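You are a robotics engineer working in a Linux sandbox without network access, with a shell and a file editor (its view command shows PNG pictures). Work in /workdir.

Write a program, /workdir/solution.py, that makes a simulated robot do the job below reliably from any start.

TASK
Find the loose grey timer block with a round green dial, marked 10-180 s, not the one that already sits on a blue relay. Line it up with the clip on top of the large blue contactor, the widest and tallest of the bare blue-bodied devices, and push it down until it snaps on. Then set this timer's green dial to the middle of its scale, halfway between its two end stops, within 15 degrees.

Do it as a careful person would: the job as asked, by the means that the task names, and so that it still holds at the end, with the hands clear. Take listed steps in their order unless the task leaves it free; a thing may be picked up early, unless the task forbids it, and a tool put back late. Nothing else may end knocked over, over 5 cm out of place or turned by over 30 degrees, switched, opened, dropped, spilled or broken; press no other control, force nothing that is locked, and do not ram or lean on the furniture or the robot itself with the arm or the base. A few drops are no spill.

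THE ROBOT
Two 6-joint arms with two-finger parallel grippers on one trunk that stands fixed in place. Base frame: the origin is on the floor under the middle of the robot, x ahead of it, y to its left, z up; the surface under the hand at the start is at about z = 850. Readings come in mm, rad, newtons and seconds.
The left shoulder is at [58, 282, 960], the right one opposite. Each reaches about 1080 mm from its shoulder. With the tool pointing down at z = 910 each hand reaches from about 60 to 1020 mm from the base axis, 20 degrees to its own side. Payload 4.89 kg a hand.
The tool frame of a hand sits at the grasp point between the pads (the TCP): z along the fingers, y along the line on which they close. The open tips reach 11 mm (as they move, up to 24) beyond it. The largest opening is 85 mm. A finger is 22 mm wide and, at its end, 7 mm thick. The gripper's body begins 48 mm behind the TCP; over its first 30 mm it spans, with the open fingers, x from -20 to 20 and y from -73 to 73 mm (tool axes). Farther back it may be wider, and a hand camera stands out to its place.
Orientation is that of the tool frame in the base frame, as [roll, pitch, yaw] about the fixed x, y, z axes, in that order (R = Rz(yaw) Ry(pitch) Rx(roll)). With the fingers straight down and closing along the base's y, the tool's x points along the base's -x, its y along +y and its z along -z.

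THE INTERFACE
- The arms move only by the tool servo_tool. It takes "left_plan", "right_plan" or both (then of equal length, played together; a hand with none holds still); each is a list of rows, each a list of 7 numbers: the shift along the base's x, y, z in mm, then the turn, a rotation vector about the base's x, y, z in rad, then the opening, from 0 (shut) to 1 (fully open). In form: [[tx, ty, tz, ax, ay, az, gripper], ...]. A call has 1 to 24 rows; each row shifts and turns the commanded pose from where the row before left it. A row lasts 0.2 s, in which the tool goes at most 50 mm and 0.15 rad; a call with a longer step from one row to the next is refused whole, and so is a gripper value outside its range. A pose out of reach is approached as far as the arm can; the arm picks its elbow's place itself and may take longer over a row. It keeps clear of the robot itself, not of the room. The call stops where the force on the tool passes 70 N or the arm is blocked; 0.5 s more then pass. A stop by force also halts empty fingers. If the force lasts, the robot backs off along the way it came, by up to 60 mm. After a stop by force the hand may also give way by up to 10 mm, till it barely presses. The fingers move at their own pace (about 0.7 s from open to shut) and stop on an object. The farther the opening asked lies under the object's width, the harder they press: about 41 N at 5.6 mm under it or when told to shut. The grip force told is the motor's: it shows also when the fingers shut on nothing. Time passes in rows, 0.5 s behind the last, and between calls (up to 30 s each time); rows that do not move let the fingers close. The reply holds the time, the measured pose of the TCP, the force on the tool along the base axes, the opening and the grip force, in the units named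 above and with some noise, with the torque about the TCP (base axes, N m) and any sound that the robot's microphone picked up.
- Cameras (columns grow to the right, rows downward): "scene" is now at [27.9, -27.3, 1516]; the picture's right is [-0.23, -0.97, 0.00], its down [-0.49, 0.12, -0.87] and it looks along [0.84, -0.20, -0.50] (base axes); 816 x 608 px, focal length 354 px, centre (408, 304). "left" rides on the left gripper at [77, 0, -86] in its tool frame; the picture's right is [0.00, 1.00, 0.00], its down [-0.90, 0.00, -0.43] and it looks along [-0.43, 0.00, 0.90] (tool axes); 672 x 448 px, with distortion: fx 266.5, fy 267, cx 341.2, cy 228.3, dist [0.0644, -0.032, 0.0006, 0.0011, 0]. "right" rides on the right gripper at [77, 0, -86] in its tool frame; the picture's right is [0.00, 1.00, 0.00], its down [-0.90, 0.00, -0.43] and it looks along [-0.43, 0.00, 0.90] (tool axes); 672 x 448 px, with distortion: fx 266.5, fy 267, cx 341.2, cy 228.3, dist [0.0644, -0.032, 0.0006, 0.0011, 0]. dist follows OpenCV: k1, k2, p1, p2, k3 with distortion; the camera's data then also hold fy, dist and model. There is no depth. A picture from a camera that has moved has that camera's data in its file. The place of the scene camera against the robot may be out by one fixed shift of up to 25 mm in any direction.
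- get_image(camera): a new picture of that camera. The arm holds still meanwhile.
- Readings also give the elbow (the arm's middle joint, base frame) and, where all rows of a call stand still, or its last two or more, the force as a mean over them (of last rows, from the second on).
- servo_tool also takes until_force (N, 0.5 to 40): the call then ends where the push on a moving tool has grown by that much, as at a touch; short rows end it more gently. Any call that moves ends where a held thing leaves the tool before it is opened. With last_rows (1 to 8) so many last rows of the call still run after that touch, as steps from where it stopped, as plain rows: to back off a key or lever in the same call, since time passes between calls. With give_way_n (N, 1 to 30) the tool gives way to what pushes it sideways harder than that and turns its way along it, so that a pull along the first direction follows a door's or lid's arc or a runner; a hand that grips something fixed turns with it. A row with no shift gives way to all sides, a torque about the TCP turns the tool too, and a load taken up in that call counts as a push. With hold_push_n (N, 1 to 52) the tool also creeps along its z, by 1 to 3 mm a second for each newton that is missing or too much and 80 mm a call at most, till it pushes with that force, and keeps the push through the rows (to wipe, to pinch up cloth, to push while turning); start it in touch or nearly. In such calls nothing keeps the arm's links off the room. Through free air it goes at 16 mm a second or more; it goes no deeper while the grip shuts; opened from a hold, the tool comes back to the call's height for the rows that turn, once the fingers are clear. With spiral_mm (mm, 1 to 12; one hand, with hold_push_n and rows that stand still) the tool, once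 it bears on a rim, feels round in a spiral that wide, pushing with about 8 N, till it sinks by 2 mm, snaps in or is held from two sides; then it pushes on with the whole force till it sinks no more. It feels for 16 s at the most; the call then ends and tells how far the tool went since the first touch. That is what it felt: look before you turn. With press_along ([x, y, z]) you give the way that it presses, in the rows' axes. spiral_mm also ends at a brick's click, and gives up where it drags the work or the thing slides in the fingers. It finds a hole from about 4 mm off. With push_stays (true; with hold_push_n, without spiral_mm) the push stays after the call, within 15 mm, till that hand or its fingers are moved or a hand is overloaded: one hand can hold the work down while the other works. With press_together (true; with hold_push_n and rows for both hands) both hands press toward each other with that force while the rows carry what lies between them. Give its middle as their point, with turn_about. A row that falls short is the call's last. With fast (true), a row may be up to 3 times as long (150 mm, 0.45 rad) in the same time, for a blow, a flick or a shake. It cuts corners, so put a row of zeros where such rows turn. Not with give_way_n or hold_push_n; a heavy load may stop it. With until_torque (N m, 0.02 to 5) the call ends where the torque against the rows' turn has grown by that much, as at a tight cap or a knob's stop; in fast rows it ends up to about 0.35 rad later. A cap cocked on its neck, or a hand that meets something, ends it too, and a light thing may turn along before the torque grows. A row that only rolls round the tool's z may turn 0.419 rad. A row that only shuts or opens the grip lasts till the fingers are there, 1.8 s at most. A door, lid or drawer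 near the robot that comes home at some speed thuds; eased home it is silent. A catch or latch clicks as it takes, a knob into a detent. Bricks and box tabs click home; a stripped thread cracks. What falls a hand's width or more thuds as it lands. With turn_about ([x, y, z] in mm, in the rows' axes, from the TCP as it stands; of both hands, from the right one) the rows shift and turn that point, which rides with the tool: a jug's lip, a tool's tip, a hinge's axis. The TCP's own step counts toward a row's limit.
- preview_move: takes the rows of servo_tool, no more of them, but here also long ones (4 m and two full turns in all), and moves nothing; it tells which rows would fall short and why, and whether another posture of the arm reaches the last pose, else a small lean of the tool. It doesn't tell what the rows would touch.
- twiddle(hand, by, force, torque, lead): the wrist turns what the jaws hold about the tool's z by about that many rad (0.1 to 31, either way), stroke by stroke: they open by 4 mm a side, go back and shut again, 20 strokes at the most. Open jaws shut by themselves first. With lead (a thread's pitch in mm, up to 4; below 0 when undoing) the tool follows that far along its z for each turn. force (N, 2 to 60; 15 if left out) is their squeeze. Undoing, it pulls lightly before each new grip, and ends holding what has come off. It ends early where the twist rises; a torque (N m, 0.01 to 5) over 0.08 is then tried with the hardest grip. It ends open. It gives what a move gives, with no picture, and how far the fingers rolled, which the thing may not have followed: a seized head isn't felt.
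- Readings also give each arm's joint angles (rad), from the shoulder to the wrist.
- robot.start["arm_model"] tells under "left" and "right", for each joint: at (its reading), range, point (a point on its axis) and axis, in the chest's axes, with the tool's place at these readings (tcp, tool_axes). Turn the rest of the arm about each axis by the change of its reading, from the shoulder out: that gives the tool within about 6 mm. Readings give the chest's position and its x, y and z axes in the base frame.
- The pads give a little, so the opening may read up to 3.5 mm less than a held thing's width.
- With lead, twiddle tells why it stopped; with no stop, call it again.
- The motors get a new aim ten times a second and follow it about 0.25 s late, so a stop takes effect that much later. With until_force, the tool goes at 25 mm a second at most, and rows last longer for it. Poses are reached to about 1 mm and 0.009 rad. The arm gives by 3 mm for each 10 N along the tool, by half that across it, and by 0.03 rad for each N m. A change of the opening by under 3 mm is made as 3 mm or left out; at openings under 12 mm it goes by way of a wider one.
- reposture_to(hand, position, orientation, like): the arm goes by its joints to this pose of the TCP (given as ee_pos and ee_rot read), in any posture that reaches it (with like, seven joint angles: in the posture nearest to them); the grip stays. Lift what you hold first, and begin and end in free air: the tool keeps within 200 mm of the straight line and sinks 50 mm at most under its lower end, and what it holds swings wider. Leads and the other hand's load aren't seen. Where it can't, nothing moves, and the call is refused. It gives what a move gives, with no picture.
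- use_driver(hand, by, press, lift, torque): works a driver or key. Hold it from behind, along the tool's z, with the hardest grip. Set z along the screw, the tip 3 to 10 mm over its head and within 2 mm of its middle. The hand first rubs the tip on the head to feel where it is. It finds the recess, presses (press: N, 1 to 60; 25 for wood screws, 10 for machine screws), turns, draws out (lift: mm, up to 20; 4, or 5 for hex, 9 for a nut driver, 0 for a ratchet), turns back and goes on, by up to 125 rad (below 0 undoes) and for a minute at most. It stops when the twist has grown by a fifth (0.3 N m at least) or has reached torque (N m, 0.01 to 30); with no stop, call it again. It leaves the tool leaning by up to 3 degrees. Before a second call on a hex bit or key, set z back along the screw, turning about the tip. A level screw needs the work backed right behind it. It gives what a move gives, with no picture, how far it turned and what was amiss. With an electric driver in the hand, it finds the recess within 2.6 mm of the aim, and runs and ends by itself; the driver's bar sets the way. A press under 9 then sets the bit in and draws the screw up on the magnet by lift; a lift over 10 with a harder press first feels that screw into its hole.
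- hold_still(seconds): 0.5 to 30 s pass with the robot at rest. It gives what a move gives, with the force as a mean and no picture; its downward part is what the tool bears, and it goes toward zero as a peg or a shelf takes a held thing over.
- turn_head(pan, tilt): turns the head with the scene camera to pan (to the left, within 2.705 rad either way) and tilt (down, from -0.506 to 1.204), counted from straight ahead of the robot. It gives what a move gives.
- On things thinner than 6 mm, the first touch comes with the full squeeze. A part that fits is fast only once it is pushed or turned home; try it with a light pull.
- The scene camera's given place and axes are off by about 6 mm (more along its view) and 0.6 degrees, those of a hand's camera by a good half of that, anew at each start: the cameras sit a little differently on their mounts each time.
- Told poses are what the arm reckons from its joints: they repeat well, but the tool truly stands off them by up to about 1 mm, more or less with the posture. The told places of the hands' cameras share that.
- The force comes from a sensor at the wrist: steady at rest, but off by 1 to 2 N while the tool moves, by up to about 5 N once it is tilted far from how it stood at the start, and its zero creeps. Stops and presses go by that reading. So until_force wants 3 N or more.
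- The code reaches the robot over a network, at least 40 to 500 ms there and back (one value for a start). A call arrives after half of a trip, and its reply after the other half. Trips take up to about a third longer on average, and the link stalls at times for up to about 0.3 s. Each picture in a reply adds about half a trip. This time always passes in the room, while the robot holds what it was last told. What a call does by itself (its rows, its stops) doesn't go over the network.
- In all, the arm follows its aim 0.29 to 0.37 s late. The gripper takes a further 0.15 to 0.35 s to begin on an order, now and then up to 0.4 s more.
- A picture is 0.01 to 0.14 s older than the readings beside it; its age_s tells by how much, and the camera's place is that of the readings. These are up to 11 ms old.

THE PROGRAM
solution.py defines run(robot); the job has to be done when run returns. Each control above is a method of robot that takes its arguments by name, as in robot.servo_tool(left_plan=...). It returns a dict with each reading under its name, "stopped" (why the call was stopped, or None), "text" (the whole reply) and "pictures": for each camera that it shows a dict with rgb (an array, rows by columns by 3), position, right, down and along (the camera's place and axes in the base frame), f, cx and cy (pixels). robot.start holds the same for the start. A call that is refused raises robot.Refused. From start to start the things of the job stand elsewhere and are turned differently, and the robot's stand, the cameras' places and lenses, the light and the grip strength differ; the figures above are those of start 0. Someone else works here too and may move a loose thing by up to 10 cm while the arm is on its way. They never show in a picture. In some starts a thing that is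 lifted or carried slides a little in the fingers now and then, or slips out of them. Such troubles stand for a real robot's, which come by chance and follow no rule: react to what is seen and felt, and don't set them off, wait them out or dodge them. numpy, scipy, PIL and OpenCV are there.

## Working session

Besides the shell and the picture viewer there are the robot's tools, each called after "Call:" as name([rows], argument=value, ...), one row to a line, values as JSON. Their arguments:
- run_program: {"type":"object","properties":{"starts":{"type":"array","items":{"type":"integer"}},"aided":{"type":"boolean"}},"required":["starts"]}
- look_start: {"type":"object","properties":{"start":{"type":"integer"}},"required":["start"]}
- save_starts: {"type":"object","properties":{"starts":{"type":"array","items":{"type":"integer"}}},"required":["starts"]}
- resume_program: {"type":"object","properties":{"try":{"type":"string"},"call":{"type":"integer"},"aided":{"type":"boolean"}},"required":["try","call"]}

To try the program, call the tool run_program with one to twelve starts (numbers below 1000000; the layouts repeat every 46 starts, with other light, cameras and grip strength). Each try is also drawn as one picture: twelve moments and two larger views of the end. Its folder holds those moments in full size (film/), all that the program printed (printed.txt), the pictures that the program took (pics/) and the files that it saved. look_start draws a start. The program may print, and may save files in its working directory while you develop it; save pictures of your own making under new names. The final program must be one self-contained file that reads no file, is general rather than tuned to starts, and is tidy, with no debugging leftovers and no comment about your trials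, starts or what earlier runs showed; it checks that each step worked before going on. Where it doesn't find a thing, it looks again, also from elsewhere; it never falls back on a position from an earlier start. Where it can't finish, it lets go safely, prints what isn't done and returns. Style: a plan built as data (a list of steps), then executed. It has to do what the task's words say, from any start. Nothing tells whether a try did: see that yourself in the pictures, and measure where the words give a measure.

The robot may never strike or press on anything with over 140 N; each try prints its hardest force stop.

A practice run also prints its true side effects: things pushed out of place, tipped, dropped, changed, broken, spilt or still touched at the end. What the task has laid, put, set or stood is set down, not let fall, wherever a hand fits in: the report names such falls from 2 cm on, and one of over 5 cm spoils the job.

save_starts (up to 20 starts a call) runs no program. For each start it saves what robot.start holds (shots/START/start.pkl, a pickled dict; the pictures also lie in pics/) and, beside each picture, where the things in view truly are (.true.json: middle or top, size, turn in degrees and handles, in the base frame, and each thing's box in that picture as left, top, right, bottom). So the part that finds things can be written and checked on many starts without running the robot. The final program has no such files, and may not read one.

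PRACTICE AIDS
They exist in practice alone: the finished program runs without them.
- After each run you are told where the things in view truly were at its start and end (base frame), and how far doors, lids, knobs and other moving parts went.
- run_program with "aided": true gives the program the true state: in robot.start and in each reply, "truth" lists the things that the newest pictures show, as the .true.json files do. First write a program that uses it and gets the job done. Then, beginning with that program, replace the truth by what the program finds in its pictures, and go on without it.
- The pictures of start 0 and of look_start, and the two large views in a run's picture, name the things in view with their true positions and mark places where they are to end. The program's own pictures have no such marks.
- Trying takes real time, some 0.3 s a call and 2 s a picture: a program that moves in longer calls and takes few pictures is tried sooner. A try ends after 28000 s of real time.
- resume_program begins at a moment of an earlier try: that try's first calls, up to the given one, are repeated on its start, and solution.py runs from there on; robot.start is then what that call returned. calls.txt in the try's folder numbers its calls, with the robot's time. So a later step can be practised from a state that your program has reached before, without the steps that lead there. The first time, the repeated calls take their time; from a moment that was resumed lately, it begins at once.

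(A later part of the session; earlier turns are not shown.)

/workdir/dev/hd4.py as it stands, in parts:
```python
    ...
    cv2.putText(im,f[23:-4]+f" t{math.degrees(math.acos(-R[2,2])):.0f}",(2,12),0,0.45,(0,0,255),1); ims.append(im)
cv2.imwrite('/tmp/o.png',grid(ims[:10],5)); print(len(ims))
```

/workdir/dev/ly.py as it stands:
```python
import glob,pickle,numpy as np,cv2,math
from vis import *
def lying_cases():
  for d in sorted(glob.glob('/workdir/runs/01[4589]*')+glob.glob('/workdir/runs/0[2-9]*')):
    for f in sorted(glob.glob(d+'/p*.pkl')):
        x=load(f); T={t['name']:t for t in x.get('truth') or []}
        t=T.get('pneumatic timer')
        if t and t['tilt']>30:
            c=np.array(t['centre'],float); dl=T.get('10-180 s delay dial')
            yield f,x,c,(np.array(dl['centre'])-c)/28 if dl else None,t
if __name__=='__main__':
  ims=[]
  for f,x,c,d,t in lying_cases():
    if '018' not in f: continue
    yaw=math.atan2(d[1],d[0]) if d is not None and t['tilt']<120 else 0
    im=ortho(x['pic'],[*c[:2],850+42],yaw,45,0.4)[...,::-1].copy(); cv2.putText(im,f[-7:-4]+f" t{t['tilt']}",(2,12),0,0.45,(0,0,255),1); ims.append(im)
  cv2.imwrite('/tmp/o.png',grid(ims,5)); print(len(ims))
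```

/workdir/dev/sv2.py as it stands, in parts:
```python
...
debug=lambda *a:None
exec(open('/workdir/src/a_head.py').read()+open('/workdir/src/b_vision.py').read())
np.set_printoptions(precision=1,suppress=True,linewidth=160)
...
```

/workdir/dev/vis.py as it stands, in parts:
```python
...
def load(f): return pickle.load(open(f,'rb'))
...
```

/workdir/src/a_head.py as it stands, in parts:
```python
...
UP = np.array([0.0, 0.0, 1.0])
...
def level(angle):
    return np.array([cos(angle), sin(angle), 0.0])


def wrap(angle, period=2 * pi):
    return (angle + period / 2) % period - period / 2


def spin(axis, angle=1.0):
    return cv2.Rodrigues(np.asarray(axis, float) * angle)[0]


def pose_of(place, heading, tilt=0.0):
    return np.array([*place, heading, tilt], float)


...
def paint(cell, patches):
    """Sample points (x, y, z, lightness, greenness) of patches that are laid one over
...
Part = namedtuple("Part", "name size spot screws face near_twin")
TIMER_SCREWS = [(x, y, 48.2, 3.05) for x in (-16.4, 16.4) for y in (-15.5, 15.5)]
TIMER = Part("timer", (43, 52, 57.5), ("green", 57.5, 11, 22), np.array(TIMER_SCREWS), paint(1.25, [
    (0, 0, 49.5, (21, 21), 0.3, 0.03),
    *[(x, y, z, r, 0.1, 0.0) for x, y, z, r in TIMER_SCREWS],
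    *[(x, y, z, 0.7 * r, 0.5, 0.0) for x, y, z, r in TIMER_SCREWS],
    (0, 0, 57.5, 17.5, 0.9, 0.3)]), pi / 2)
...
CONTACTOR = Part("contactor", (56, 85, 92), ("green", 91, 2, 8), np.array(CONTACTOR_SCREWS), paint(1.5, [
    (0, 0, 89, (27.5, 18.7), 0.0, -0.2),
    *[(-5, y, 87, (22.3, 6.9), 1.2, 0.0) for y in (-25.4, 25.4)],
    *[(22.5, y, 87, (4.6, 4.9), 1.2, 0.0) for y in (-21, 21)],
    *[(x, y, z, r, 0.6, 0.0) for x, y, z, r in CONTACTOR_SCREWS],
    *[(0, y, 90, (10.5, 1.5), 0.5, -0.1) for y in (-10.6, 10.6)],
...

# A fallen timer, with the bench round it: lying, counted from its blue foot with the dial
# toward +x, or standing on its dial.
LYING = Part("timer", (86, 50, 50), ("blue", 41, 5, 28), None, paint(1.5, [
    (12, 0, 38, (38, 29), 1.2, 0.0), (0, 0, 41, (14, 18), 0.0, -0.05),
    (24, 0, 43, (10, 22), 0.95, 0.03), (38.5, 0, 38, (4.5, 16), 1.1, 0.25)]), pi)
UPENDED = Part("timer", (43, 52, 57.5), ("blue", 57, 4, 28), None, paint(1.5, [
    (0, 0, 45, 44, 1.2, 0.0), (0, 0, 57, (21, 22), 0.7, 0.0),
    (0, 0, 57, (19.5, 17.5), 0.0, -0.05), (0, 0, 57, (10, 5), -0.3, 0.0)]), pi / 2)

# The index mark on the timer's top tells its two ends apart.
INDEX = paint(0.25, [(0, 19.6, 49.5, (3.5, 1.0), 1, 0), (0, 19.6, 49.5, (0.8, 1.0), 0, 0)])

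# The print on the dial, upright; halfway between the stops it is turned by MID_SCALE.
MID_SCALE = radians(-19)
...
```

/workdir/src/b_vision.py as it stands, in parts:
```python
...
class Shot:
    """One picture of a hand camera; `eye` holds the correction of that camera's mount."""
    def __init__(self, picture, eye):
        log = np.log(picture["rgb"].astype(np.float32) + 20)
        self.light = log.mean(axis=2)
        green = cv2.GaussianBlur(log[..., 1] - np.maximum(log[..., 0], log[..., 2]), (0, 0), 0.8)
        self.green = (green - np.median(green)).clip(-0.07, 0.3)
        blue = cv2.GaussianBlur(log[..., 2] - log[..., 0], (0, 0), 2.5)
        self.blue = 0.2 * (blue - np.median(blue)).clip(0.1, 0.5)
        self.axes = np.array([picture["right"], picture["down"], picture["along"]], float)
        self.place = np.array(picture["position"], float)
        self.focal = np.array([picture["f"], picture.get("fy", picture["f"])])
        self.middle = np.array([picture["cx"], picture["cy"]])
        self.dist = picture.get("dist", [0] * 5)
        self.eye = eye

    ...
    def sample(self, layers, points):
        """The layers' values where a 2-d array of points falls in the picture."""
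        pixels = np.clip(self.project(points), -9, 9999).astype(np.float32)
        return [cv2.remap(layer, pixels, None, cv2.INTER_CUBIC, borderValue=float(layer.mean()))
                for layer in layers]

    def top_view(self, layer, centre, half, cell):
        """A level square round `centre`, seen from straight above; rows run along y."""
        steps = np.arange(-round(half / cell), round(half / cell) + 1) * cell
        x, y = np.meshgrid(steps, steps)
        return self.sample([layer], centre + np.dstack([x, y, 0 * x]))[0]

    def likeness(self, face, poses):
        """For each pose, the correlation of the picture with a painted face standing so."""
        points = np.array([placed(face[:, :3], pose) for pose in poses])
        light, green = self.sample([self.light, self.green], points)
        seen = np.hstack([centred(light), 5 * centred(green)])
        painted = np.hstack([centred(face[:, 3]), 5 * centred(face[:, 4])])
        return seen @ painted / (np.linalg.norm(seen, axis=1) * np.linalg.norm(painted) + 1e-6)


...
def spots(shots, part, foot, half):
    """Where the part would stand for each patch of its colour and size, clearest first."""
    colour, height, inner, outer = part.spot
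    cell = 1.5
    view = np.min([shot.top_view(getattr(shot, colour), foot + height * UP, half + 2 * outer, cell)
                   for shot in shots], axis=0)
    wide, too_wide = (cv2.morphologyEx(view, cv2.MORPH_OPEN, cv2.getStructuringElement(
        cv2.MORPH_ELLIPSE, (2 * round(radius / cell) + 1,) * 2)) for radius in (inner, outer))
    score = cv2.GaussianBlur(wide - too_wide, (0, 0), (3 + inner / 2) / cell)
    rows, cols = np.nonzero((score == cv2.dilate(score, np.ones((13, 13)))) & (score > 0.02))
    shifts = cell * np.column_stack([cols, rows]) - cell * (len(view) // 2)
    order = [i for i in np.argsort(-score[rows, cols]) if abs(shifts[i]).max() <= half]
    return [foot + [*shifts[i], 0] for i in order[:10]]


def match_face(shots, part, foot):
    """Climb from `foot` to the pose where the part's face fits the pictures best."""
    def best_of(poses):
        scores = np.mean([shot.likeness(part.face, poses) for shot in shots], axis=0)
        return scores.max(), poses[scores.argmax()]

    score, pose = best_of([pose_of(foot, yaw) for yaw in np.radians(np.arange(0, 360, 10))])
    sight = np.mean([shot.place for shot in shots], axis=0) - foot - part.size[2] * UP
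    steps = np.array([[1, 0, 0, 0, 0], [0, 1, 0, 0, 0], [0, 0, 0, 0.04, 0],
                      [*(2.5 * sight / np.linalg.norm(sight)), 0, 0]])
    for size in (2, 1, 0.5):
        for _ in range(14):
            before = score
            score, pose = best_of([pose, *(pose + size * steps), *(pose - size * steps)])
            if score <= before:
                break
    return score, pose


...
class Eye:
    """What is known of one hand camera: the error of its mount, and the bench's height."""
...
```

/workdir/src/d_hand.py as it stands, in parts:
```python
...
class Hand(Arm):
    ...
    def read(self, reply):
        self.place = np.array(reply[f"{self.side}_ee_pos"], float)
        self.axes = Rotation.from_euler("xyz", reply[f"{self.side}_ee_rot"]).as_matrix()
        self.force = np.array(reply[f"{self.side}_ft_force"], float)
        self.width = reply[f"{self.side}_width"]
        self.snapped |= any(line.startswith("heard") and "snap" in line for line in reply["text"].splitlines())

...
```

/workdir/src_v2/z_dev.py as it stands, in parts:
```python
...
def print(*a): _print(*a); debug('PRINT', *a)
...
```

```bash
cd /workdir && cp -r src src_v3 && python3 - <<'EOF'
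import re
p='/workdir/src/b_vision.py'; s=open(p).read()
s=s.replace('''        self.green = (green - np.median(green)).clip(-0.07, 0.3)
''','''        self.green = (green - np.median(green)).clip(-0.07, 0.3)
        glare = cv2.morphologyEx(np.float32(picture["rgb"][..., 1] > 245), cv2.MORPH_CLOSE, np.ones((5, 5)))
        self.pale_green = np.maximum(self.green, cv2.GaussianBlur(0.27 * glare - 0.07, (0, 0), 0.8))
''')
s=s.replace('''    def likeness(self, face, poses):''','''    def likeness(self, face, poses):''')
s=s.replace('''        light, green = self.sample([self.light, self.green], points)
''','''        light, green = self.sample([self.light, self.pale_green if face is TIMER.face else self.green], points)
''')
open(p,'w').write(s)
p='/workdir/src/a_head.py'; s=open(p).read()
s=s.replace('''("green", 57.5, 11, 22)''','''("pale_green", 57.5, 11, 22)''')
open(p,'w').write(s)
EOF
cat > dev/sv3.py <<'EOF'
import sys,glob,time,pickle,os
debug=lambda *a:None
exec(open('/workdir/src/a_head.py').read()+open('/workdir/src/b_vision.py').read())
np.set_printoptions(precision=1,suppress=True,linewidth=160)
def go(fs,target):
    ds=[pickle.load(open(f,'rb')) for f in fs]; T={t['name']:t for d in ds for t in d['truth'] or []}; eye=Eye()
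    if 'pneumatic timer' not in T or 'large contactor' not in T: return
    if target:
        s=Shot(ds[0]['pic'],eye); c=np.array(T['pneumatic timer']['centre'],float); c[2]=907.5
        g=np.median(s.top_view(ds[0]['pic']['rgb'][...,0].astype(np.float32),c,10,0.5))
        for d in ds: d['pic']['rgb']=(d['pic']['rgb']*(target/g)).clip(0,254).astype(np.uint8)
    ss=[Shot(d['pic'],eye) for d in ds]; o=fs[0][5:-9]
    mid=np.mean([d['last']['right_ee_pos'] for d in ds],axis=0)+[130,0,0]; mid[2]=850
    for part,n in((TIMER,'pneumatic timer'),(CONTACTOR,'large contactor')):
        foot=np.array(T[n]['centre']) if n in T else np.zeros(3)
        res=[match_face(ss,part,p) for p in spots(ss,part,mid,300)]
        good=[(i,r) for i,r in enumerate(res) if np.linalg.norm(r[1][:2]-foot[:2])<15]
        bad=sorted([(round(float(r[0]),2),round(r[1][2]-850)) for r in res if np.linalg.norm(r[1][:2]-foot[:2])>=15 and abs(r[1][2]-850)<16],reverse=True)[:2]
        o+=f' | {part.name[0]} '+' '.join(f'#{i} {r[0]:.2f} z{r[1][2]-850:.0f}' for i,r in good[:1])+f' bad {bad}'
    print(o)
seen=set()
for d in sorted(glob.glob('runs/0[12]*'),reverse=True):
    st=d.split('start')[-1]
    fs=sorted(glob.glob(d+'/p*.pkl'))
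    if st in seen or len(fs)<2: continue
    seen.add(st); go(fs[:2],int(sys.argv[1]))
EOF
python3 dev/sv3.py 0 > /tmp/a.txt & python3 dev/sv3.py 270 > /tmp/b.txt; wait; cat /tmp/a.txt; echo; cat /tmp/b.txt
```

```text
021_start6 | t #1 0.78 z2 bad [(0.42, 4), (0.36, 3)] | c #0 0.87 z3 bad [(0.3, 14), (0.3, -1)]
021_start49 | t #0 0.80 z4 bad [(0.42, 11), (0.4, 2)] | c #2 0.82 z6 bad [(0.36, -8), (0.33, 8)]
021_start45 | t #0 0.75 z-7 bad [(0.41, -5), (0.39, -1)] | c #0 0.63 z-7 bad [(0.26, 3), (0.24, -7)]
021_start33 | t #9 0.63 z-7 bad [(0.37, 6), (0.36, -6)] | c #0 0.83 z-4 bad [(0.25, -3), (0.24, -6)]
021_start28 | t #0 0.79 z2 bad [(0.43, 8), (0.41, 4)] | c #0 0.88 z3 bad [(0.48, -6), (0.31, 6)]
021_start21 | t #1 0.76 z-5 bad [(0.46, -4), (0.45, 6)] | c #0 0.87 z-7 bad [(0.31, -12), (0.29, -14)]
021_start18 | t #0 0.81 z1 bad [(0.55, 7), (0.44, 0)] | c #0 0.85 z2 bad [(0.33, -14), (0.29, -2)]
021_start10 | t #0 0.77 z-5 bad [(0.42, 4), (0.41, 5)] | c #2 0.79 z-4 bad [(0.23, -5), (0.2, -14)]
020_start7 | t #0 0.76 z6 bad [(0.43, 14), (0.27, -8)] | c #0 0.83 z6 bad [(0.24, 6), (0.24, -11)]
020_start43 | t #0 0.79 z9 bad [(0.36, 13), (0.34, 11)] | c #1 0.83 z8 bad [(0.32, -3), (0.23, -3)]
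020_start40 | t #1 0.75 z-11 bad [(0.43, 7), (0.37, 0)] | c #1 0.85 z-5 bad [(0.32, -13), (0.3, 13)]
020_start3 | t #0 0.73 z-5 bad [(0.42, 4), (0.42, -4)] | c #0 0.83 z-3 bad [(0.25, 0), (0.18, -11)]
020_start25 | t #0 0.73 z4 bad [(0.37, 15), (0.34, -5)] | c #0 0.87 z2 bad [(0.31, -9), (0.31, -13)]
020_start19 | t #0 0.77 z-8 bad [(0.38, -2), (0.35, -4)] | c #0 0.84 z-10 bad [(0.3, -15), (0.27, 11)]
020_start16 | t #0 0.79 z4 bad [(0.56, 2), (0.45, 7)] | c #1 0.88 z3 bad [(0.35, -13), (0.35, -13)]
019_start44 | t #0 0.75 z-2 bad [(0.43, 3), (0.41, -2)] | c #0 0.88 z-4 bad [(0.23, -3), (0.21, -8)]
019_start20 | t #0 0.76 z1 bad [(0.43, 6), (0.38, 10)] | c #0 0.81 z0 bad [(0.23, -16), (0.19, -7)]
019_start15 | t #0 0.65 z-7 bad [(0.52, 4), (0.44, 2)] | c #0 0.77 z-6 bad [(0.48, -9), (0.27, 5)]
015_start5 | t #0 0.67 z-4 bad [(0.4, -1), (0.37, 3)] | c #0 0.83 z-5 bad [(0.47, 3), (0.23, -6)]
014_start0 | t #0 0.80 z-2 bad [(0.42, 7), (0.39, 2)] | c #0 0.91 z-2 bad [(0.31, -12), (0.25, -13)]
013_start2 | t #0 0.74 z-6 bad [(0.39, 9), (0.36, 8)] | c #0 0.83 z-7 bad [(0.25, -4), (0.22, 3)]

021_start6 | t #3 0.79 z2 bad [(0.61, 9), (0.45, 4)] | c #0 0.87 z3 bad [(0.3, 1), (0.26, -1)]
021_start49 | t #0 0.80 z4 bad [(0.47, -1), (0.35, 3)] | c #2 0.83 z6 bad [(0.36, -8), (0.29, -8)]
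021_start45 | t #7 0.70 z-7 bad [(0.61, -3), (0.38, 5)] | c #0 0.62 z-7 bad [(0.26, 5), (0.24, -8)]
021_start33 | t  bad [(0.25, 8)] | c #0 0.83 z-4 bad [(0.24, -8), (0.2, -15)]
021_start28 | t #1 0.80 z1 bad [(0.62, 8), (0.47, 3)] | c #0 0.87 z3 bad [(0.47, -6), (0.3, 2)]
021_start21 | t #5 0.70 z-6 bad [(0.62, -1), (0.36, -8)] | c #0 0.86 z-7 bad [(0.31, -12), (0.27, -7)]
021_start18 | t #5 0.77 z0 bad [(0.63, 3), (0.47, 13)] | c #0 0.82 z2 bad [(0.25, 4), (0.25, 1)]
021_start10 | t #8 0.74 z-5 bad [(0.62, 1), (0.51, 10)] | c #2 0.80 z-4 bad [(0.29, -11), (0.24, -5)]
020_start7 | t #2 0.73 z5 bad [(0.44, -12), (0.4, -1)] | c #0 0.83 z6 bad [(0.24, 6), (0.23, -11)]
020_start43 | t #2 0.76 z9 bad [(0.61, 15), (0.45, 10)] | c #1 0.82 z8 bad [(0.32, -2), (0.23, 6)]
020_start40 | t #2 0.75 z-12 bad [(0.61, 9), (0.44, -2)] | c #1 0.84 z-5 bad [(0.32, -12), (0.3, 14)]
020_start3 | t #1 0.72 z-5 bad [(0.52, -8), (0.42, 7)] | c #0 0.82 z-3 bad [(0.3, -15), (0.29, -14)]
020_start25 | t #3 0.71 z2 bad [(0.62, 8), (0.31, 5)] | c #0 0.86 z2 bad [(0.28, -8), (0.25, 2)]
020_start19 | t #7 0.72 z-10 bad [(0.62, -4), (0.5, 12)] | c #0 0.83 z-10 bad [(0.3, -15), (0.26, -5)]
020_start16 | t #6 0.79 z2 bad [(0.64, 8), (0.36, -12)] | c #0 0.88 z3 bad [(0.34, -11), (0.34, -13)]
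019_start44 | t #1 0.75 z-2 bad [(0.62, 3), (0.6, 0)] | c #0 0.87 z-4 bad [(0.32, -16), (0.22, -4)]
019_start20 | t #4 0.75 z0 bad [(0.62, 5), (0.34, -6)] | c #0 0.81 z0 bad [(0.28, -15), (0.24, -13)]
019_start15 | t #4 0.46 z-13 bad [(0.63, -1), (0.34, 1)] | c #0 0.76 z-6 bad [(0.18, -12), (0.12, -3)]
015_start5 | t #2 0.64 z-5 bad [(0.48, 6), (0.3, -2)] | c #0 0.82 z-5 bad [(0.26, -6), (0.2, -11)]
014_start0 | t #7 0.80 z-2 bad [(0.63, 4), (0.18, 0)] | c #0 0.91 z-2 bad [(0.24, -11)]
013_start2 | t #3 0.73 z-7 bad [(0.61, 2), (0.42, 11)] | c #0 0.82 z-7 bad [(0.34, -16), (0.28, -5)]
```

```bash
cd /workdir && sed -i 's/for i in order\[:10\]\]/for i in order[:30]]/; s/cv2.MORPH_CLOSE, np.ones((5, 5)))/cv2.MORPH_CLOSE, np.ones((3, 3)))/' src/b_vision.py && time (python3 dev/sv3.py 255 > /tmp/a.txt & python3 dev/sv3.py 290 > /tmp/b.txt; wait); cut -d'|' -f1,2 /tmp/a.txt > /tmp/a1; cut -d'|' -f2,3 /tmp/b.txt | paste /tmp/a1 -; python3 dev/sv2.py 4 runs/021_start33
```

```text
021_start6 | t #1 0.78 z2 bad [(0.52, 0), (0.4, 8)] 	 t #10 0.79 z2 bad [(0.59, 11), (0.48, 7)] | c #0 0.86 z3 bad [(0.33, -5), (0.32, 7)]
021_start49 | t #0 0.79 z4 bad [(0.44, 1), (0.42, 11)] 	 t #0 0.80 z4 bad [(0.51, -1), (0.41, 4)] | c #2 0.83 z6 bad [(0.4, -14), (0.36, -8)]
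021_start45 | t #2 0.73 z-7 bad [(0.59, -2), (0.51, -3)] 	 t #6 0.74 z-9 bad [(0.59, -3), (0.56, 0)] | c #0 0.62 z-7 bad [(0.26, 5), (0.23, -6)]
021_start33 | t #10 0.68 z-7 bad [(0.6, 2), (0.48, -14)] 	 t #10 0.57 z-8 bad [(0.52, -1), (0.5, 5)] | c #0 0.81 z-4 bad [(0.27, -14), (0.26, 11)]
021_start28 | t #8 0.78 z2 bad [(0.58, 5), (0.48, -13)] 	 t #1 0.81 z1 bad [(0.6, 5), (0.48, -14)] | c #0 0.86 z3 bad [(0.47, -7), (0.3, -1)]
021_start21 | t #4 0.76 z-6 bad [(0.61, 0), (0.45, 7)] 	 t #6 0.76 z-7 bad [(0.6, -1), (0.48, -1)] | c #0 0.86 z-7 bad [(0.55, -13), (0.41, -1)]
021_start18 | t #5 0.81 z1 bad [(0.6, 7), (0.49, -14)] 	 t #6 0.72 z-2 bad [(0.61, 6), (0.5, 0)] | c #0 0.81 z2 bad [(0.32, -13), (0.27, -9)]
021_start10 | t #4 0.72 z-5 bad [(0.59, -1), (0.41, -3)] 	 t #6 0.75 z-5 bad [(0.58, 4), (0.45, 14)] | c #2 0.79 z-5 bad [(0.24, -5), (0.22, 2)]
020_start7 | t #0 0.75 z6 bad [(0.42, 10), (0.27, 4)] 	 t #3 0.75 z5 bad [(0.39, 0), (0.37, 8)] | c #0 0.82 z6 bad [(0.48, -8), (0.47, -9)]
020_start43 | t #1 0.76 z9 bad [(0.57, 12), (0.39, 12)] 	 t #2 0.78 z9 bad [(0.57, 13), (0.47, 11)] | c #1 0.82 z8 bad [(0.33, -11), (0.32, -3)]
020_start40 | t #2 0.73 z-12 bad [(0.58, 7), (0.46, 12)] 	 t #4 0.76 z-12 bad [(0.6, 4), (0.51, -7)] | c #1 0.84 z-5 bad [(0.43, 1), (0.32, 5)]
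020_start3 | t #0 0.73 z-5 bad [(0.61, 2), (0.51, -7)] 	 t #4 0.71 z-5 bad [(0.59, -5), (0.41, 4)] | c #0 0.81 z-3 bad [(0.29, -15), (0.25, -4)]
020_start25 | t #1 0.72 z2 bad [(0.61, 9), (0.34, 1)] 	 t #3 0.73 z2 bad [(0.62, 9), (0.6, -12)] | c #0 0.86 z2 bad [(0.5, -3), (0.47, -13)]
020_start19 | t #5 0.76 z-10 bad [(0.6, -2), (0.5, -7)] 	 t #4 0.75 z-10 bad [(0.61, -3), (0.52, 16)] | c #0 0.83 z-11 bad [(0.33, -4), (0.33, -11)]
020_start16 | t #2 0.78 z2 bad [(0.58, 7), (0.45, 13)] 	 t #2 0.78 z2 bad [(0.59, 8), (0.37, 0)] | c #0 0.88 z3 bad [(0.33, -11), (0.33, -13)]
019_start44 | t #1 0.75 z-2 bad [(0.62, 2), (0.5, -8)] 	 t #3 0.75 z-2 bad [(0.63, 4), (0.59, -4)] | c #0 0.87 z-4 bad [(0.38, 3), (0.32, -7)]
019_start20 | t #1 0.76 z1 bad [(0.62, 5), (0.37, 2)] 	 t #4 0.74 z0 bad [(0.63, 4), (0.51, 15)] | c #0 0.81 z0 bad [(0.45, -5), (0.28, -8)]
019_start15 | t #4 0.62 z-8 bad [(0.6, -1), (0.43, -1)] 	 t #3 0.48 z-14 bad [(0.61, 1), (0.47, -14)] | c #0 0.75 z-6 bad [(0.49, -8), (0.3, 11)]
015_start5 | t #7 0.66 z-4 bad [(0.55, 2), (0.5, 6)] 	 t #0 0.66 z-5 bad [(0.61, -1), (0.61, -2)] | c #0 0.81 z-5 bad [(0.32, -15), (0.31, -16)]
014_start0 | t #7 0.80 z-2 bad [(0.6, 3), (0.44, 2)] 	 t #6 0.80 z-2 bad [(0.61, 5), (0.54, 5)] | c #0 0.90 z-2 bad [(0.24, 2), (0.24, -11)]
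013_start2 | t #1 0.73 z-7 bad [(0.56, 9), (0.41, 12)] 	 t #4 0.74 z-7 bad [(0.56, 5), (0.43, 10)] | c #0 0.82 z-7 bad [(0.51, -12), (0.34, -16)]
021_start33/p004 | t #10 0.68 z-7 bad [(0.6, 2), (0.49, 22), (0.47, -14)] | c #0 0.83 z-4 bad [(0.47, -60), (0.44, -62), (0.35, -42)]
021_start33/p008 | t #5 0.61 z-7 bad [(0.61, 0), (0.6, 3), (0.59, -45)] | c #0 0.83 z-7 bad [(0.46, -55), (0.44, -53), (0.34, -12)]
021_start33/p012 | t #11 0.72 z-6 bad [(0.61, 3), (0.6, -41), (0.47, -25)] | c #1 0.83 z-5 bad [(0.51, -64), (0.5, -63), (0.39, -22)]
021_start33/p016 | t  bad [(0.59, 2), (0.59, -7), (0.58, -31)] | c #0 0.80 z-7 bad [(0.5, -51), (0.44, -67), (0.4, -7)]
real	1m9.676s
user	2m14.280s
sys	0m1.174s
```

```bash
cd /workdir && grep -n "fallen\|truth\|PRINT" runs/021_start21/log.txt | sed -n 1,40p | cut -c1-220; ls runs/021_start21/*.pkl | xargs -n1 basename | tr '\n' ' '; cat dev/ly2.py
```

```text
1:[8s c4]   truth pneum [830, -20, 875] y-90 t0 large [922, -75, 896] y118 t0  dial -90 catch -0
3:[11s c6] done stand the timer up if it has fallen
15:[99s c63] PRINT Could not pick up the timer: stopped in row 8 (left hand): the held thing left the tool; the commanded pose is now the measured one.
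16:[111s c70]   truth pneum [752, -76, 882] y-25 t180 large [922, -75, 896] y118 t0  dial -90 catch -0
20:[136s c83] fallen False [752.3 -74.7 849.2] 245.52 ('right', array([ 65.5, -25. ]), array([829.2, -43.9, 892. ]), array([360.,  50.]))
21:[154s c89] fallen grip 42.90
22:[178s c100]   truth pneum [812, -42, 873] y-90 t72 large [922, -75, 896] y118 t0  dial -90 catch -0
25:[184s c104] fallen True [798.3 -39.7 849.2] -0.63 ('right', array([359.4,   5. ]), array([784.2, -13.9, 876.6]), array([300.,   5.]))
26:[196s c109] fallen grip 42.90
27:[211s c119]   truth pneum [789, -24, 875] y-149 t90 large [922, -75, 896] y118 t0  dial -90 catch -0
30:[217s c123] fallen False [781.2 -12.6 849.2] 119.69 ('right', array([209.7, -25. ]), array([829.2, -13.9, 892. ]), array([360.,  50.]))
32:[227s c127] PRINT Could not stand the timer up if it has fallen: something is in the way of the fingers.
33:[236s c132]   truth pneum [788, -23, 875] y-149 t90 large [922, -75, 896] y118 t0  dial -90 catch -0
37:[252s c141] fallen False [780.  -10.9 849.2] 301.15 ('right', array([211.1, -25. ]), array([829.2, -13.9, 892. ]), array([360.,  50.]))
39:[262s c145] PRINT Could not stand the timer up if it has fallen: something is in the way of the fingers.
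40:[271s c150]   truth pneum [788, -21, 875] y-149 t90 large [922, -75, 896] y118 t0  dial -90.1 catch -0
44:[287s c159] fallen False [777.8 -10.5 849.2] 122.29 ('right', array([212.3, -25. ]), array([829.2, -13.9, 892. ]), array([360.,  50.]))
46:[297s c163] PRINT Could not stand the timer up if it has fallen: something is in the way of the fingers.
50:[322s c177] fallen False [780.5 -13.2 849.2] 314.58 ('right', array([224.6, -15. ]), array([829.2, -13.9, 892. ]), array([360.,  58.]))
52:[332s c181] PRINT Could not stand the timer up if it has fallen: something is in the way of the fingers.
53:[340s c186]   truth pneum [788, -21, 875] y-148 t90 large [922, -75, 896] y118 t0  dial -90.1 catch -0
57:[356s c195] fallen False [778.1 -11.  849.2] 302.92 ('right', array([212.9, -25. ]), array([829.2, -13.9, 892. ]), array([360.,  50.]))
59:[367s c199] PRINT Could not stand the timer up if it has fallen: something is in the way of the fingers.
63:[390s c213] fallen False [778.1 -10.6 849.2] 122.92 ('right', array([212.9, -25. ]), array([829.2, -13.9, 892. ]), array([360.,  50.]))
65:[400s c217] PRINT Could not stand the timer up if it has fallen: something is in the way of the fingers.
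69:[425s c231] fallen False [781.  -11.9 849.2] 301.46 ('right', array([211.5, -25. ]), array([829.2,  16.1, 892. ]), array([360.,  50.]))
71:[436s c235] PRINT Could not stand the timer up if it has fallen: something is in the way of the fingers.
75:[459s c249] fallen False [781.2 -12.8 849.2] 297.50 ('right', array([207.5, -25. ]), array([829.2,  16.1, 892. ]), array([360.,  50.]))
77:[470s c253] PRINT Could not stand the timer up if it has fallen: something is in the way of the fingers.
78:[474s c256] PRINT Not done: find the timer and the contactor; stand the timer up if it has fallen; measure both from close by; bring them within one arm's reach; pick up the timer; snap it onto the contactor; set the 
p004.pkl p006.pkl p009.pkl p013.pkl p017.pkl p021.pkl p025.pkl p029.pkl p033.pkl p039.pkl p043.pkl p047.pkl p051.pkl p055.pkl p059.pkl p070.pkl p072.pkl p074.pkl p076.pkl p079.pkl p083.pkl p100.pkl p104.pkl p119.pkl p123.pkl p132.pkl p134.pkl p137.pkl p141.pkl p150.pkl p152.pkl p155.pkl p159.pkl p168.pkl p170.pkl p173.pkl p177.pkl p186.pkl p188.pkl p191.pkl p195.pkl p204.pkl p206.pkl p209.pkl p213.pkl p222.pkl p224.pkl p227.pkl p231.pkl p240.pkl p242.pkl p245.pkl p249.pkl from ly import *
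exec(''.join(open('/workdir/src/%s.py'%n).read() for n in('a_head','b_vision')))
np.set_printoptions(precision=0,suppress=True)
G=[('018_start10',(46,48)),('018_start10',(108,110)),('018_start10',(170,172)),('018_start10',(232,234)),('018_start10',(258,260)),
 ('018_start10',(51,55)),('018_start10',(113,117)),('018_start10',(175,179)),('018_start10',(237,241)),('018_start10',(263,267)),('018_start10',(4,6)),('014_start15',(4,6))]
for d,k in(('014_start15',201),('015_start20',76)):
    fs=[int(f[-7:-4]) for f in sorted(glob.glob(f'/workdir/runs/{d}/p*.pkl')) if int(f[-7:-4])>=k]
    G+=[(d,fs[i:i+2]) for i in(0,2,4)]
for d,ns in G:
    X=[load(f'/workdir/runs/{d}/p{n:03d}.pkl') for n in ns]; T={t['name']:t for x in X for t in x['truth']}
    eye=Eye(); eye.fix=X[0]['fix']; ss=[Shot(x['pic'],eye) for x in X]
    if 'pneumatic timer' not in T: continue
    t=T['pneumatic timer']; c=np.array(t['centre'],float); dl=np.array(T.get('10-180 s delay dial',t)['centre'])-c; yaw=math.atan2(dl[1],dl[0]) if 30<t['tilt']<120 else radians(t['yaw'])
    o=f"{d[4:]} {ns[0]} t{t['tilt']}"
    for part,off in((TIMER,0),(LYING,10),(UPENDED,0)):
        R=[match_face(ss,part,p) for p in spots(ss,part,np.array([*c[:2],850]),220)]; R=[r for r in R if abs(r[1][2]-850)<16 or np.hypot(*(r[1][:2]-c[:2]))<35]
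        near=[r for r in R if np.hypot(*(r[1][:2]-c[:2]))<35]; far=max([(r[0],r[1][:2]-c[:2]) for r in R if np.hypot(*(r[1][:2]-c[:2]))>=35],default=(0,''),key=lambda r:r[0])
        o+=' |'
        if near:
            sc,p=max(near,key=lambda r:r[0]); o+=f' {sc:.2f} {(p[:3]+off*level(p[3])-[*c[:2],850])@spin(UP,yaw)} y{np.degrees(wrap(p[3]-yaw,2*pi if off else pi)):.0f}'
        o+=f' ({far[0]:.2f}{far[1] if far[0]>.5 else ""})'
    print(o)
```

```bash
cd /workdir && cat > /tmp/z.py <<'EOF'
import sys,glob,pickle
debug=lambda *a:None
exec(open('/workdir/src/a_head.py').read()+open('/workdir/src/b_vision.py').read())
ims=[]
for d in sorted(glob.glob('/workdir/runs/0[12]*')):
    last=None; cnt={}
    for f in sorted(glob.glob(d+'/p*.pkl')):
        D=pickle.load(open(f,'rb'))
        if 'pic' not in D or not D.get('truth'): continue
        T={}
        for t in D['truth']: T.setdefault(t['name'],t)
        t=T.get('pneumatic timer')
        if not t or t['tilt']<30 or t['centre'][2]>900: continue
        eye=Eye(); eye.fix=D.get('fix',eye.fix)
        s=Shot(D['pic'],eye); c=np.array(t['centre'],float); c[2]=893
        dist=np.linalg.norm(s.place-c)
        key=(round(c[0]/15),round(c[1]/15),round(t['tilt']/20))
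        if dist>215 or cnt.get(key,0)>=2: continue
        cnt[key]=cnt.get(key,0)+1
        rgb=D['pic']['rgb']
        im=np.dstack([s.top_view(rgb[...,k].astype(np.float32),c,60,0.6) for k in (2,1,0)]).clip(0,255).astype(np.uint8)
        cv2.putText(im,f"{d[-11:].replace('start','').split('/')[-1]} {f[-7:-4]} t{t['tilt']}",(2,14),0,0.45,(0,0,255),1)
        ims.append(im)
while len(ims)%7: ims.append(0*ims[0])
cv2.imwrite('/tmp/o.png',np.vstack([np.hstack(ims[i:i+7]) for i in range(0,len(ims),7)]))
EOF
python3 /tmp/z.py
```

```text
(no output)
```

View /tmp/o.png

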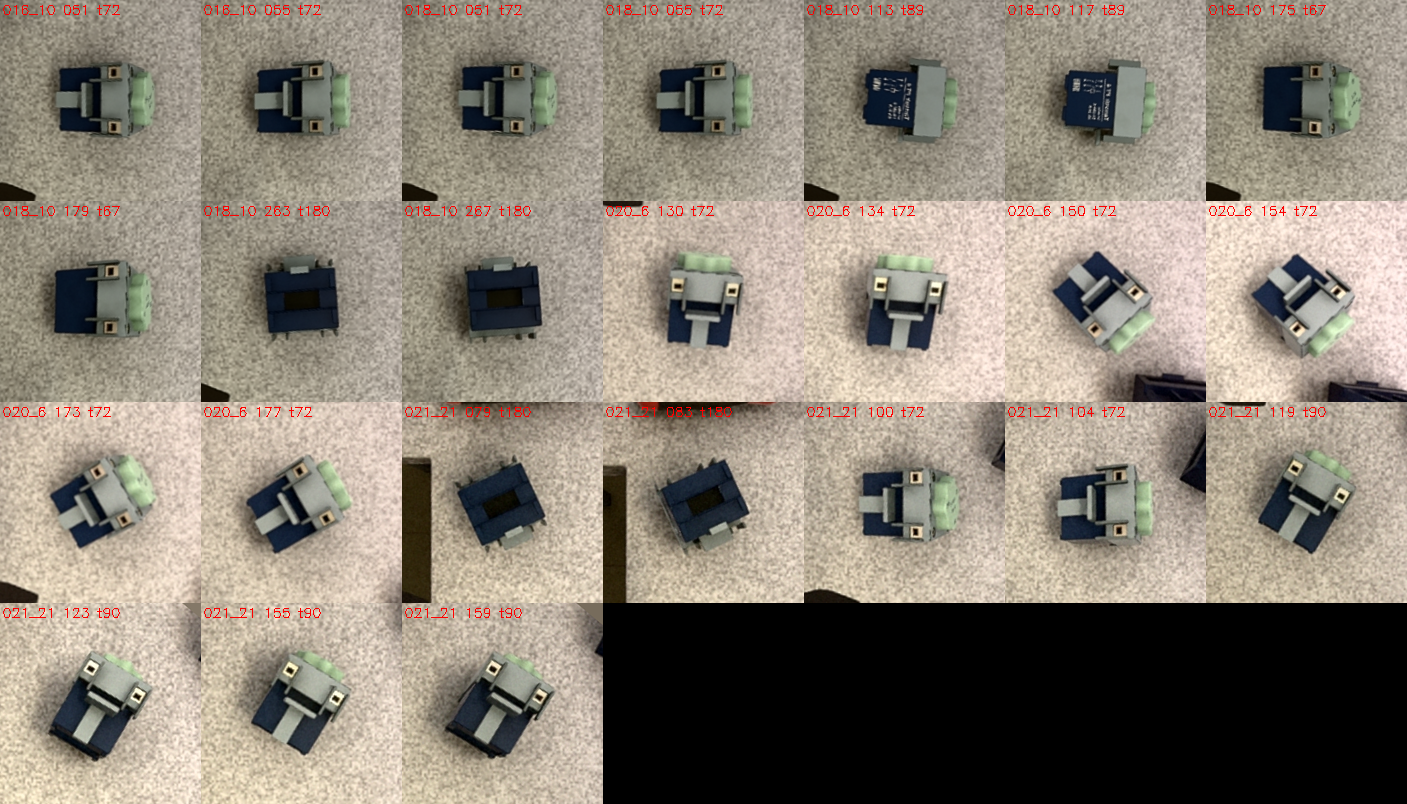

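```bash
cd /workdir && diff -r src src_v3; cat > dev/ly3.py <<'EOF'
import sys,glob,pickle
debug=lambda *a:None
exec(open('/workdir/src/a_head.py').read()+open('/workdir/src/b_vision.py').read())
np.set_printoptions(precision=0,suppress=True)
LOOKS=[TIMER,*FALLEN]
for d in sorted(glob.glob('/workdir/runs/0[12]*')):
    cnt={}; prev=None
    for f in sorted(glob.glob(d+'/p*.pkl')):
        D=pickle.load(open(f,'rb'))
        if 'pic' not in D or not D.get('truth'): prev=None; continue
        T={}
        for t in D['truth']: T.setdefault(t['name'],t)
        t=T.get('pneumatic timer')
        if not t or t['tilt']<30 or t['centre'][2]>900: prev=None; continue
        eye=Eye(); eye.fix=D.get('fix',eye.fix)
        s=Shot(D['pic'],eye); c=np.array(t['centre'],float)
        close=np.linalg.norm(s.place-c)<235
        key=(round(c[0]/15),round(c[1]/15),round(t['tilt']/20),close)
        if prev is None or prev[0]!=key: prev=(key,s); continue
        ss=[prev[1],s]; prev=None
        if cnt.get(key,0)>=1: continue
        cnt[key]=1
        dl=np.array(T.get('10-180 s delay dial',t)['centre'])-c; yaw=math.atan2(dl[1],dl[0]) if 30<t['tilt']<120 else radians(t['yaw'])
        o=f"{d[14:]:12} {f[-7:-4]} {'C' if close else 'F'} t{t['tilt']}"
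        for part in LOOKS:
            off=10*(part is not TIMER and part is not UPENDED)
            R=[match_face(ss,part,p) for p in spots(ss,part,np.array([*c[:2],850]),70)]; R=[r for r in R if abs(r[1][2]-850)<16]
            near=[r for r in R if np.hypot(*(r[1][:2]-c[:2]))<35]
            o+=' |'
            if near:
                sc,p=max(near,key=lambda r:r[0]-abs(r[1][2]-850)/100); o+=f' {sc:.2f} {(p[:3]+off*level(p[3])-[*c[:2],850])@spin(UP,yaw)} y{np.degrees(wrap(p[3]-yaw,2*pi if off else pi)):.0f}'
        print(o)
EOF
python3 - <<'EOF'
p='/workdir/src/a_head.py'; s=open(p).read()
old=s[s.index('# A fallen timer, with the bench round it'):s.index('# The index mark on the timer')]
new='''# A fallen timer, with the bench round it: lying, counted from its blue foot with the dial
# toward +x and the release catch hidden or on top, or standing on its dial.
FLANK = [(12, 0, 38, (38, 29), 1.2, 0.0), (0, 0, 41, (14, 18), 0.0, -0.05),
         (24, 0, 43, (10, 22), 0.95, 0.03), (38.5, 0, 38, (4.5, 16), 1.1, 0.25)]
CATCH = [(-4, 0, 44, (11, 4.5), 1.1, 0.03), (5, 0, 46, (2, 11), 1.0, 0.03)]
LYING = [Part("timer", (86, 50, 50), ("blue", 41, 5, 28), None, paint(1.5, patches), pi)
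         for patches in (FLANK, FLANK + CATCH)]
UPENDED = Part("timer", (43, 52, 57.5), ("blue", 57, 4, 28), None, paint(1.5, [
    (0, 0, 45, 44, 1.2, 0.0), (0, 0, 57, (21, 22), 0.7, 0.0),
    (0, 0, 57, (19.5, 17.5), 0.0, -0.05), (0, 0, 57, (10, 5), -0.3, 0.0)]), pi / 2)
FALLEN = [*LYING, UPENDED]

'''
s=s.replace(old,new); open(p,'w').write(s)
EOF
python3 dev/ly3.py
```

```text
diff -r src/a_head.py src_v3/a_head.py
88c88
< TIMER = Part("timer", (43, 52, 57.5), ("pale_green", 57.5, 11, 22), np.array(TIMER_SCREWS), paint(1.25, [
---
> TIMER = Part("timer", (43, 52, 57.5), ("green", 57.5, 11, 22), np.array(TIMER_SCREWS), paint(1.25, [
diff -r src/b_vision.py src_v3/b_vision.py
11,12d10
<         glare = cv2.morphologyEx(np.float32(picture["rgb"][..., 1] > 245), cv2.MORPH_CLOSE, np.ones((3, 3)))
<         self.pale_green = np.maximum(self.green, cv2.GaussianBlur(0.27 * glare - 0.07, (0, 0), 0.8))
49c47
<         light, green = self.sample([self.light, self.pale_green if face is TIMER.face else self.green], points)
---
>         light, green = self.sample([self.light, self.green], points)
71c69
<     return [foot + [*shifts[i], 0] for i in order[:30]]
---
>     return [foot + [*shifts[i], 0] for i in order[:10]]
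014_start15  203 F t99 | | 0.68 [5. 0. 9.] y1 | 0.61 [5. 0. 8.] y1 | 0.63 [ -6.   0. -12.] y-88
015_start20  081 F t99 | | 0.68 [ 1. -1. -2.] y-4 | 0.61 [-0.  1. -7.] y-5 |
016_start10  048 F t72 | | 0.64 [-3. -0.  0.] y-1 | 0.72 [-4.  0. -2.] y-0 |
016_start10  055 C t72 | 0.44 [ 19.  -1. -15.] y83 | 0.70 [-4.  0.  5.] y1 | 0.79 [-4. -0.  4.] y-1 | 0.60 [-11.  -1.  -1.] y0
018_start10  048 F t72 | | 0.63 [-2. -1.  1.] y-1 | 0.71 [-3. -1. -1.] y-0 |
018_start10  055 C t72 | | 0.70 [-3. -0.  4.] y-1 | 0.78 [-4. -1.  0.] y0 | 0.59 [-10.   1.   2.] y-1
018_start10  110 F t89 | 0.16 [-34.  -8.  -5.] y-85 | 0.71 [-1. -1. -5.] y1 | 0.61 [-1. -1. -6.] y1 |
018_start10  117 C t89 | | 0.73 [-2.  0. -1.] y1 | 0.63 [-2.  0. -2.] y1 |
018_start10  172 F t67 | | 0.76 [-5.  0.  0.] y-1 | 0.66 [-6. -0.  0.] y-1 |
018_start10  179 C t67 | 0.48 [16. -0. -5.] y-36 | 0.82 [-6.  0.  7.] y-2 | 0.72 [-6.  0.  7.] y-2 |
018_start10  260 F t180 | 0.20 [  4. -32.   0.] y87 | | 0.43 [-1.  6.  2.] y148 | 0.88 [ -0.   1. -10.] y1
018_start10  267 C t180 | | | 0.50 [3. 1. 7.] y-0 | 0.84 [1. 3. 0.] y-89
020_start6   123 F t72 | | 0.66 [-4.  0.  1.] y-1 | 0.75 [-5.  0.  1.] y-2 |
020_start6   134 C t72 | 0.40 [17. -1. -8.] y9 | 0.68 [-4. -1.  2.] y-1 | 0.77 [-4. -0.  1.] y-1 | 0.55 [-11.  -3.  -2.] y-1
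020_start6   147 F t72 | 0.45 [ 17.   4. -13.] y15 | 0.58 [-3.  1.  0.] y1 | 0.66 [-3.  1.  0.] y0 |
020_start6   154 C t72 | 0.44 [ 18.   1. -16.] y18 | 0.67 [-3.  1.  1.] y1 | 0.76 [-4.  1.  0.] y1 | 0.55 [-11.   2. -10.] y-1
020_start6   177 C t72 | | 0.69 [-4.  0.  1.] y0 | 0.78 [-4.  0.  1.] y-0 | 0.58 [-10.   0.  -9.] y-3
021_start21  072 F t180 | | | | 0.72 [-1. -2. -2.] y-89
021_start21  083 C t180 | 0.29 [-10. -33.   6.] y48 | 0.55 [-5.  5. 14.] y142 | 0.46 [-3. -1.  2.] y-178 | 0.83 [-0.  1. -1.] y-89
021_start21  104 C t72 | | 0.67 [-4.  2.  2.] y-1 | 0.75 [-4.  2.  0.] y1 |
021_start21  123 C t90 | | 0.53 [-6. -0.  9.] y0 | 0.58 [-2. -0.  1.] y-1 | 0.62 [-14.  -0.  -2.] y-1
021_start21  134 F t90 | 0.32 [12. -1. -5.] y3 | 0.51 [ -2. -18.  -1.] y17 | 0.53 [-7.  0.  5.] y1 | 0.57 [-15.  -2.  -6.] y-1
021_start21  152 F t90 | 0.32 [12. -1. -5.] y85 | 0.52 [ -2. -18.   0.] y19 | 0.53 [-3.  0. -2.] y-0 | 0.56 [-15.  -3.  -6.] y2
021_start21  159 C t90 | 0.31 [12. -1. -2.] y84 | 0.44 [ -1. -11.  -1.] y41 | 0.56 [-3. -1.  4.] y1 | 0.57 [-12.  -4.   0.] y9
```

```bash
cd /workdir && python3 - <<'EOF'
p='/workdir/src/a_head.py'; s=open(p).read()
old=s[s.index('FLANK = ['):s.index('UPENDED = Part')]
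new='''FLANK = [(12, 0, 38, (38, 29), 1.2, 0.0), (0, 0, 41, (14, 18), 0.0, -0.05),
         (24, 0, 43, (10, 22), 0.95, 0.03), (38.5, 0, 38, (4.5, 16), 1.1, 0.25)]
CATCH = [(12, 0, 38, (38, 29), 1.2, 0.0), (-1, 0, 41, (15, 19), 0.0, -0.05), (38.5, 0, 38, (4.5, 14), 1.1, 0.18),
         (24, 0, 46, (10, 22), 0.95, 0.03), (-5, 0, 44, (11, 4.5), 1.1, 0.03), (6, 0, 48, (1.5, 10), 1.0, 0.03)]
LYING = [Part("timer", (86, 50, 50), ("blue", 41, 5, 28), None, paint(1.5, patches), pi) for patches in (FLANK, CATCH)]
'''
s=s.replace(old,new); open(p,'w').write(s)
EOF
python3 dev/ly3.py | cut -d'|' -f1,3-
```

```text
014_start15  203 F t99 | 0.68 [5. 0. 9.] y1 | 0.65 [5. 0. 3.] y1 | 0.63 [ -6.   0. -12.] y-88
015_start20  081 F t99 | 0.68 [ 1. -1. -2.] y-4 | 0.64 [ 4. -0.  1.] y-2 |
016_start10  048 F t72 | 0.64 [-3. -0.  0.] y-1 | 0.72 [-4.  0. -5.] y0 |
016_start10  055 C t72 | 0.70 [-4.  0.  5.] y1 | 0.80 [-3. -0. -2.] y-1 | 0.60 [-11.  -1.  -1.] y0
018_start10  048 F t72 | 0.63 [-2. -1.  1.] y-1 | 0.72 [-3. -1. -5.] y-1 |
018_start10  055 C t72 | 0.70 [-3. -0.  4.] y-1 | 0.80 [-3. -1. -2.] y-1 | 0.59 [-10.   1.   2.] y-1
018_start10  110 F t89 | 0.71 [-1. -1. -5.] y1 | 0.62 [  2.  -1. -11.] y1 |
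018_start10  117 C t89 | 0.73 [-2.  0. -1.] y1 | 0.62 [ 1. -2. -6.] y1 |
018_start10  172 F t67 | 0.76 [-5.  0.  0.] y-1 | 0.65 [-6. -0. -6.] y-1 |
018_start10  179 C t67 | 0.82 [-6.  0.  7.] y-2 | 0.71 [-6. -1.  0.] y-1 |
018_start10  260 F t180 | | | 0.88 [ -0.   1. -10.] y1
018_start10  267 C t180 | | | 0.84 [1. 3. 0.] y-89
020_start6   123 F t72 | 0.66 [-4.  0.  1.] y-1 | 0.73 [-5.  0. -1.] y-1 |
020_start6   134 C t72 | 0.68 [-4. -1.  2.] y-1 | 0.76 [-3.  0. -2.] y2 | 0.55 [-11.  -3.  -2.] y-1
020_start6   147 F t72 | 0.58 [-3.  1.  0.] y1 | 0.69 [-3.  1. -2.] y-1 |
020_start6   154 C t72 | 0.67 [-3.  1.  1.] y1 | 0.75 [-3. -0. -2.] y-2 | 0.55 [-11.   2. -10.] y-1
020_start6   177 C t72 | 0.69 [-4.  0.  1.] y0 | 0.79 [-4. -0. -2.] y-1 | 0.58 [-10.   0.  -9.] y-3
021_start21  072 F t180 | | | 0.72 [-1. -2. -2.] y-89
021_start21  083 C t180 | 0.55 [-5.  5. 14.] y142 | 0.53 [ 5. -2.  7.] y-4 | 0.83 [-0.  1. -1.] y-89
021_start21  104 C t72 | 0.67 [-4.  2.  2.] y-1 | 0.74 [-4.  1. -1.] y-4 |
021_start21  123 C t90 | 0.53 [-6. -0.  9.] y0 | 0.39 [-15. -14.  10.] y-94 | 0.62 [-14.  -0.  -2.] y-1
021_start21  134 F t90 | 0.51 [ -2. -18.  -1.] y17 | 0.40 [-14.   7.   4.] y88 | 0.57 [-15.  -2.  -6.] y-1
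021_start21  152 F t90 | 0.52 [ -2. -18.   0.] y19 | 0.39 [-14.   7.   5.] y90 | 0.56 [-15.  -3.  -6.] y2
021_start21  159 C t90 | 0.44 [ -1. -11.  -1.] y41 | 0.43 [-15.   6.  10.] y92 | 0.57 [-12.  -4.   0.] y9
```

```bash
cd /workdir && python3 - <<'EOF'
p='/workdir/src/b_vision.py'; s=open(p).read()
old='''    score, pose = best_of([pose_of(foot, yaw) for yaw in np.radians(np.arange(0, 360, 10))])
'''
new='''    asides = (0, -11, 11) if part.screws is None else (0,)      # the catch splits a fallen timer's blue in two
    score, pose = best_of([pose_of(foot + aside * level(yaw + pi / 2), yaw)
                           for yaw, aside in product(np.radians(np.arange(0, 360, 10)), asides)])
'''
assert old in s
s=s.replace(old,new); open(p,'w').write(s)
EOF
python3 dev/ly3.py | cut -d'|' -f1,3-
```

```text
014_start15  203 F t99 | 0.68 [5. 0. 9.] y1 | 0.65 [5. 0. 3.] y1 | 0.63 [ -6.   0. -12.] y-88
015_start20  081 F t99 | 0.68 [ 1. -1. -2.] y-4 | 0.64 [ 4. -0.  1.] y-2 |
016_start10  048 F t72 | 0.64 [-3.  0.  0.] y-0 | 0.72 [-4.  0. -5.] y-0 |
016_start10  055 C t72 | 0.70 [-4.  0.  5.] y-1 | 0.80 [-3. -1. -1.] y-1 | 0.60 [-11.   0.   0.] y-0
018_start10  048 F t72 | 0.63 [-2. -1.  1.] y-1 | 0.72 [-3. -1. -4.] y-0 |
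018_start10  055 C t72 | 0.69 [-3. -1.  0.] y0 | 0.80 [-3. -1. -2.] y-1 | 0.60 [-9. -1. -4.] y1
018_start10  110 F t89 | 0.71 [-1. -1. -5.] y1 | 0.62 [  2.  -1. -11.] y1 |
018_start10  117 C t89 | 0.73 [-2.  0. -1.] y1 | 0.62 [ 1. -2. -6.] y1 |
018_start10  172 F t67 | 0.76 [-5.  0.  0.] y-1 | 0.65 [-6. -0. -6.] y-1 |
018_start10  179 C t67 | 0.82 [-6.  0.  7.] y-2 | 0.71 [-6. -1.  0.] y-1 |
018_start10  260 F t180 | | | 0.85 [  1.   1. -11.] y-89
018_start10  267 C t180 | 0.60 [-3.  0.  5.] y-178 | 0.54 [-5.  1. -2.] y-176 | 0.87 [-0.  1.  0.] y0
020_start6   123 F t72 | 0.66 [-4.  0.  0.] y-1 | 0.73 [-5.  0. -1.] y-1 | 0.51 [-11.  -0. -14.] y-2
020_start6   134 C t72 | 0.68 [-4. -1.  2.] y-1 | 0.76 [-3.  0. -2.] y1 | 0.55 [-10.  -3.  -2.] y4
020_start6   147 F t72 | 0.58 [-3.  1.  0.] y1 | 0.69 [-2.  1. -3.] y-1 |
020_start6   154 C t72 | 0.67 [-3.  1.  0.] y1 | 0.75 [-3. -0. -2.] y-2 | 0.54 [-12.   4.  -4.] y-16
020_start6   177 C t72 | 0.69 [-4.  0.  1.] y-1 | 0.79 [-4. -0. -2.] y-1 | 0.58 [-10.  -0.  -9.] y-0
021_start21  072 F t180 | | 0.59 [-2. 12. 14.] y89 | 0.72 [-1. -1. -5.] y-89
021_start21  083 C t180 | 0.61 [ 3. -0. 14.] y0 | 0.53 [ 6. -2.  4.] y-4 | 0.87 [-1.  0. -2.] y-2
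021_start21  104 C t72 | 0.67 [-4.  2.  1.] y0 | 0.75 [-4.  1. -1.] y-5 |
021_start21  123 C t90 | 0.51 [-2.  1.  0.] y-2 | 0.71 [ 2. -0.  2.] y0 | 0.62 [-14.  -1.  -1.] y-1
021_start21  134 F t90 | 0.52 [ -1. -18.  -1.] y17 | 0.61 [-1.  1. -7.] y-2 | 0.57 [-15.  -2.  -6.] y-1
021_start21  152 F t90 | 0.52 [ -2. -18.  -1.] y19 | 0.62 [-3.  0. -4.] y0 | 0.56 [-15.  -3.  -6.] y2
021_start21  159 C t90 | 0.51 [-8. -2. 11.] y-1 | 0.65 [-0.  0.  0.] y2 | 0.59 [-15.  -3.   0.] y2
```

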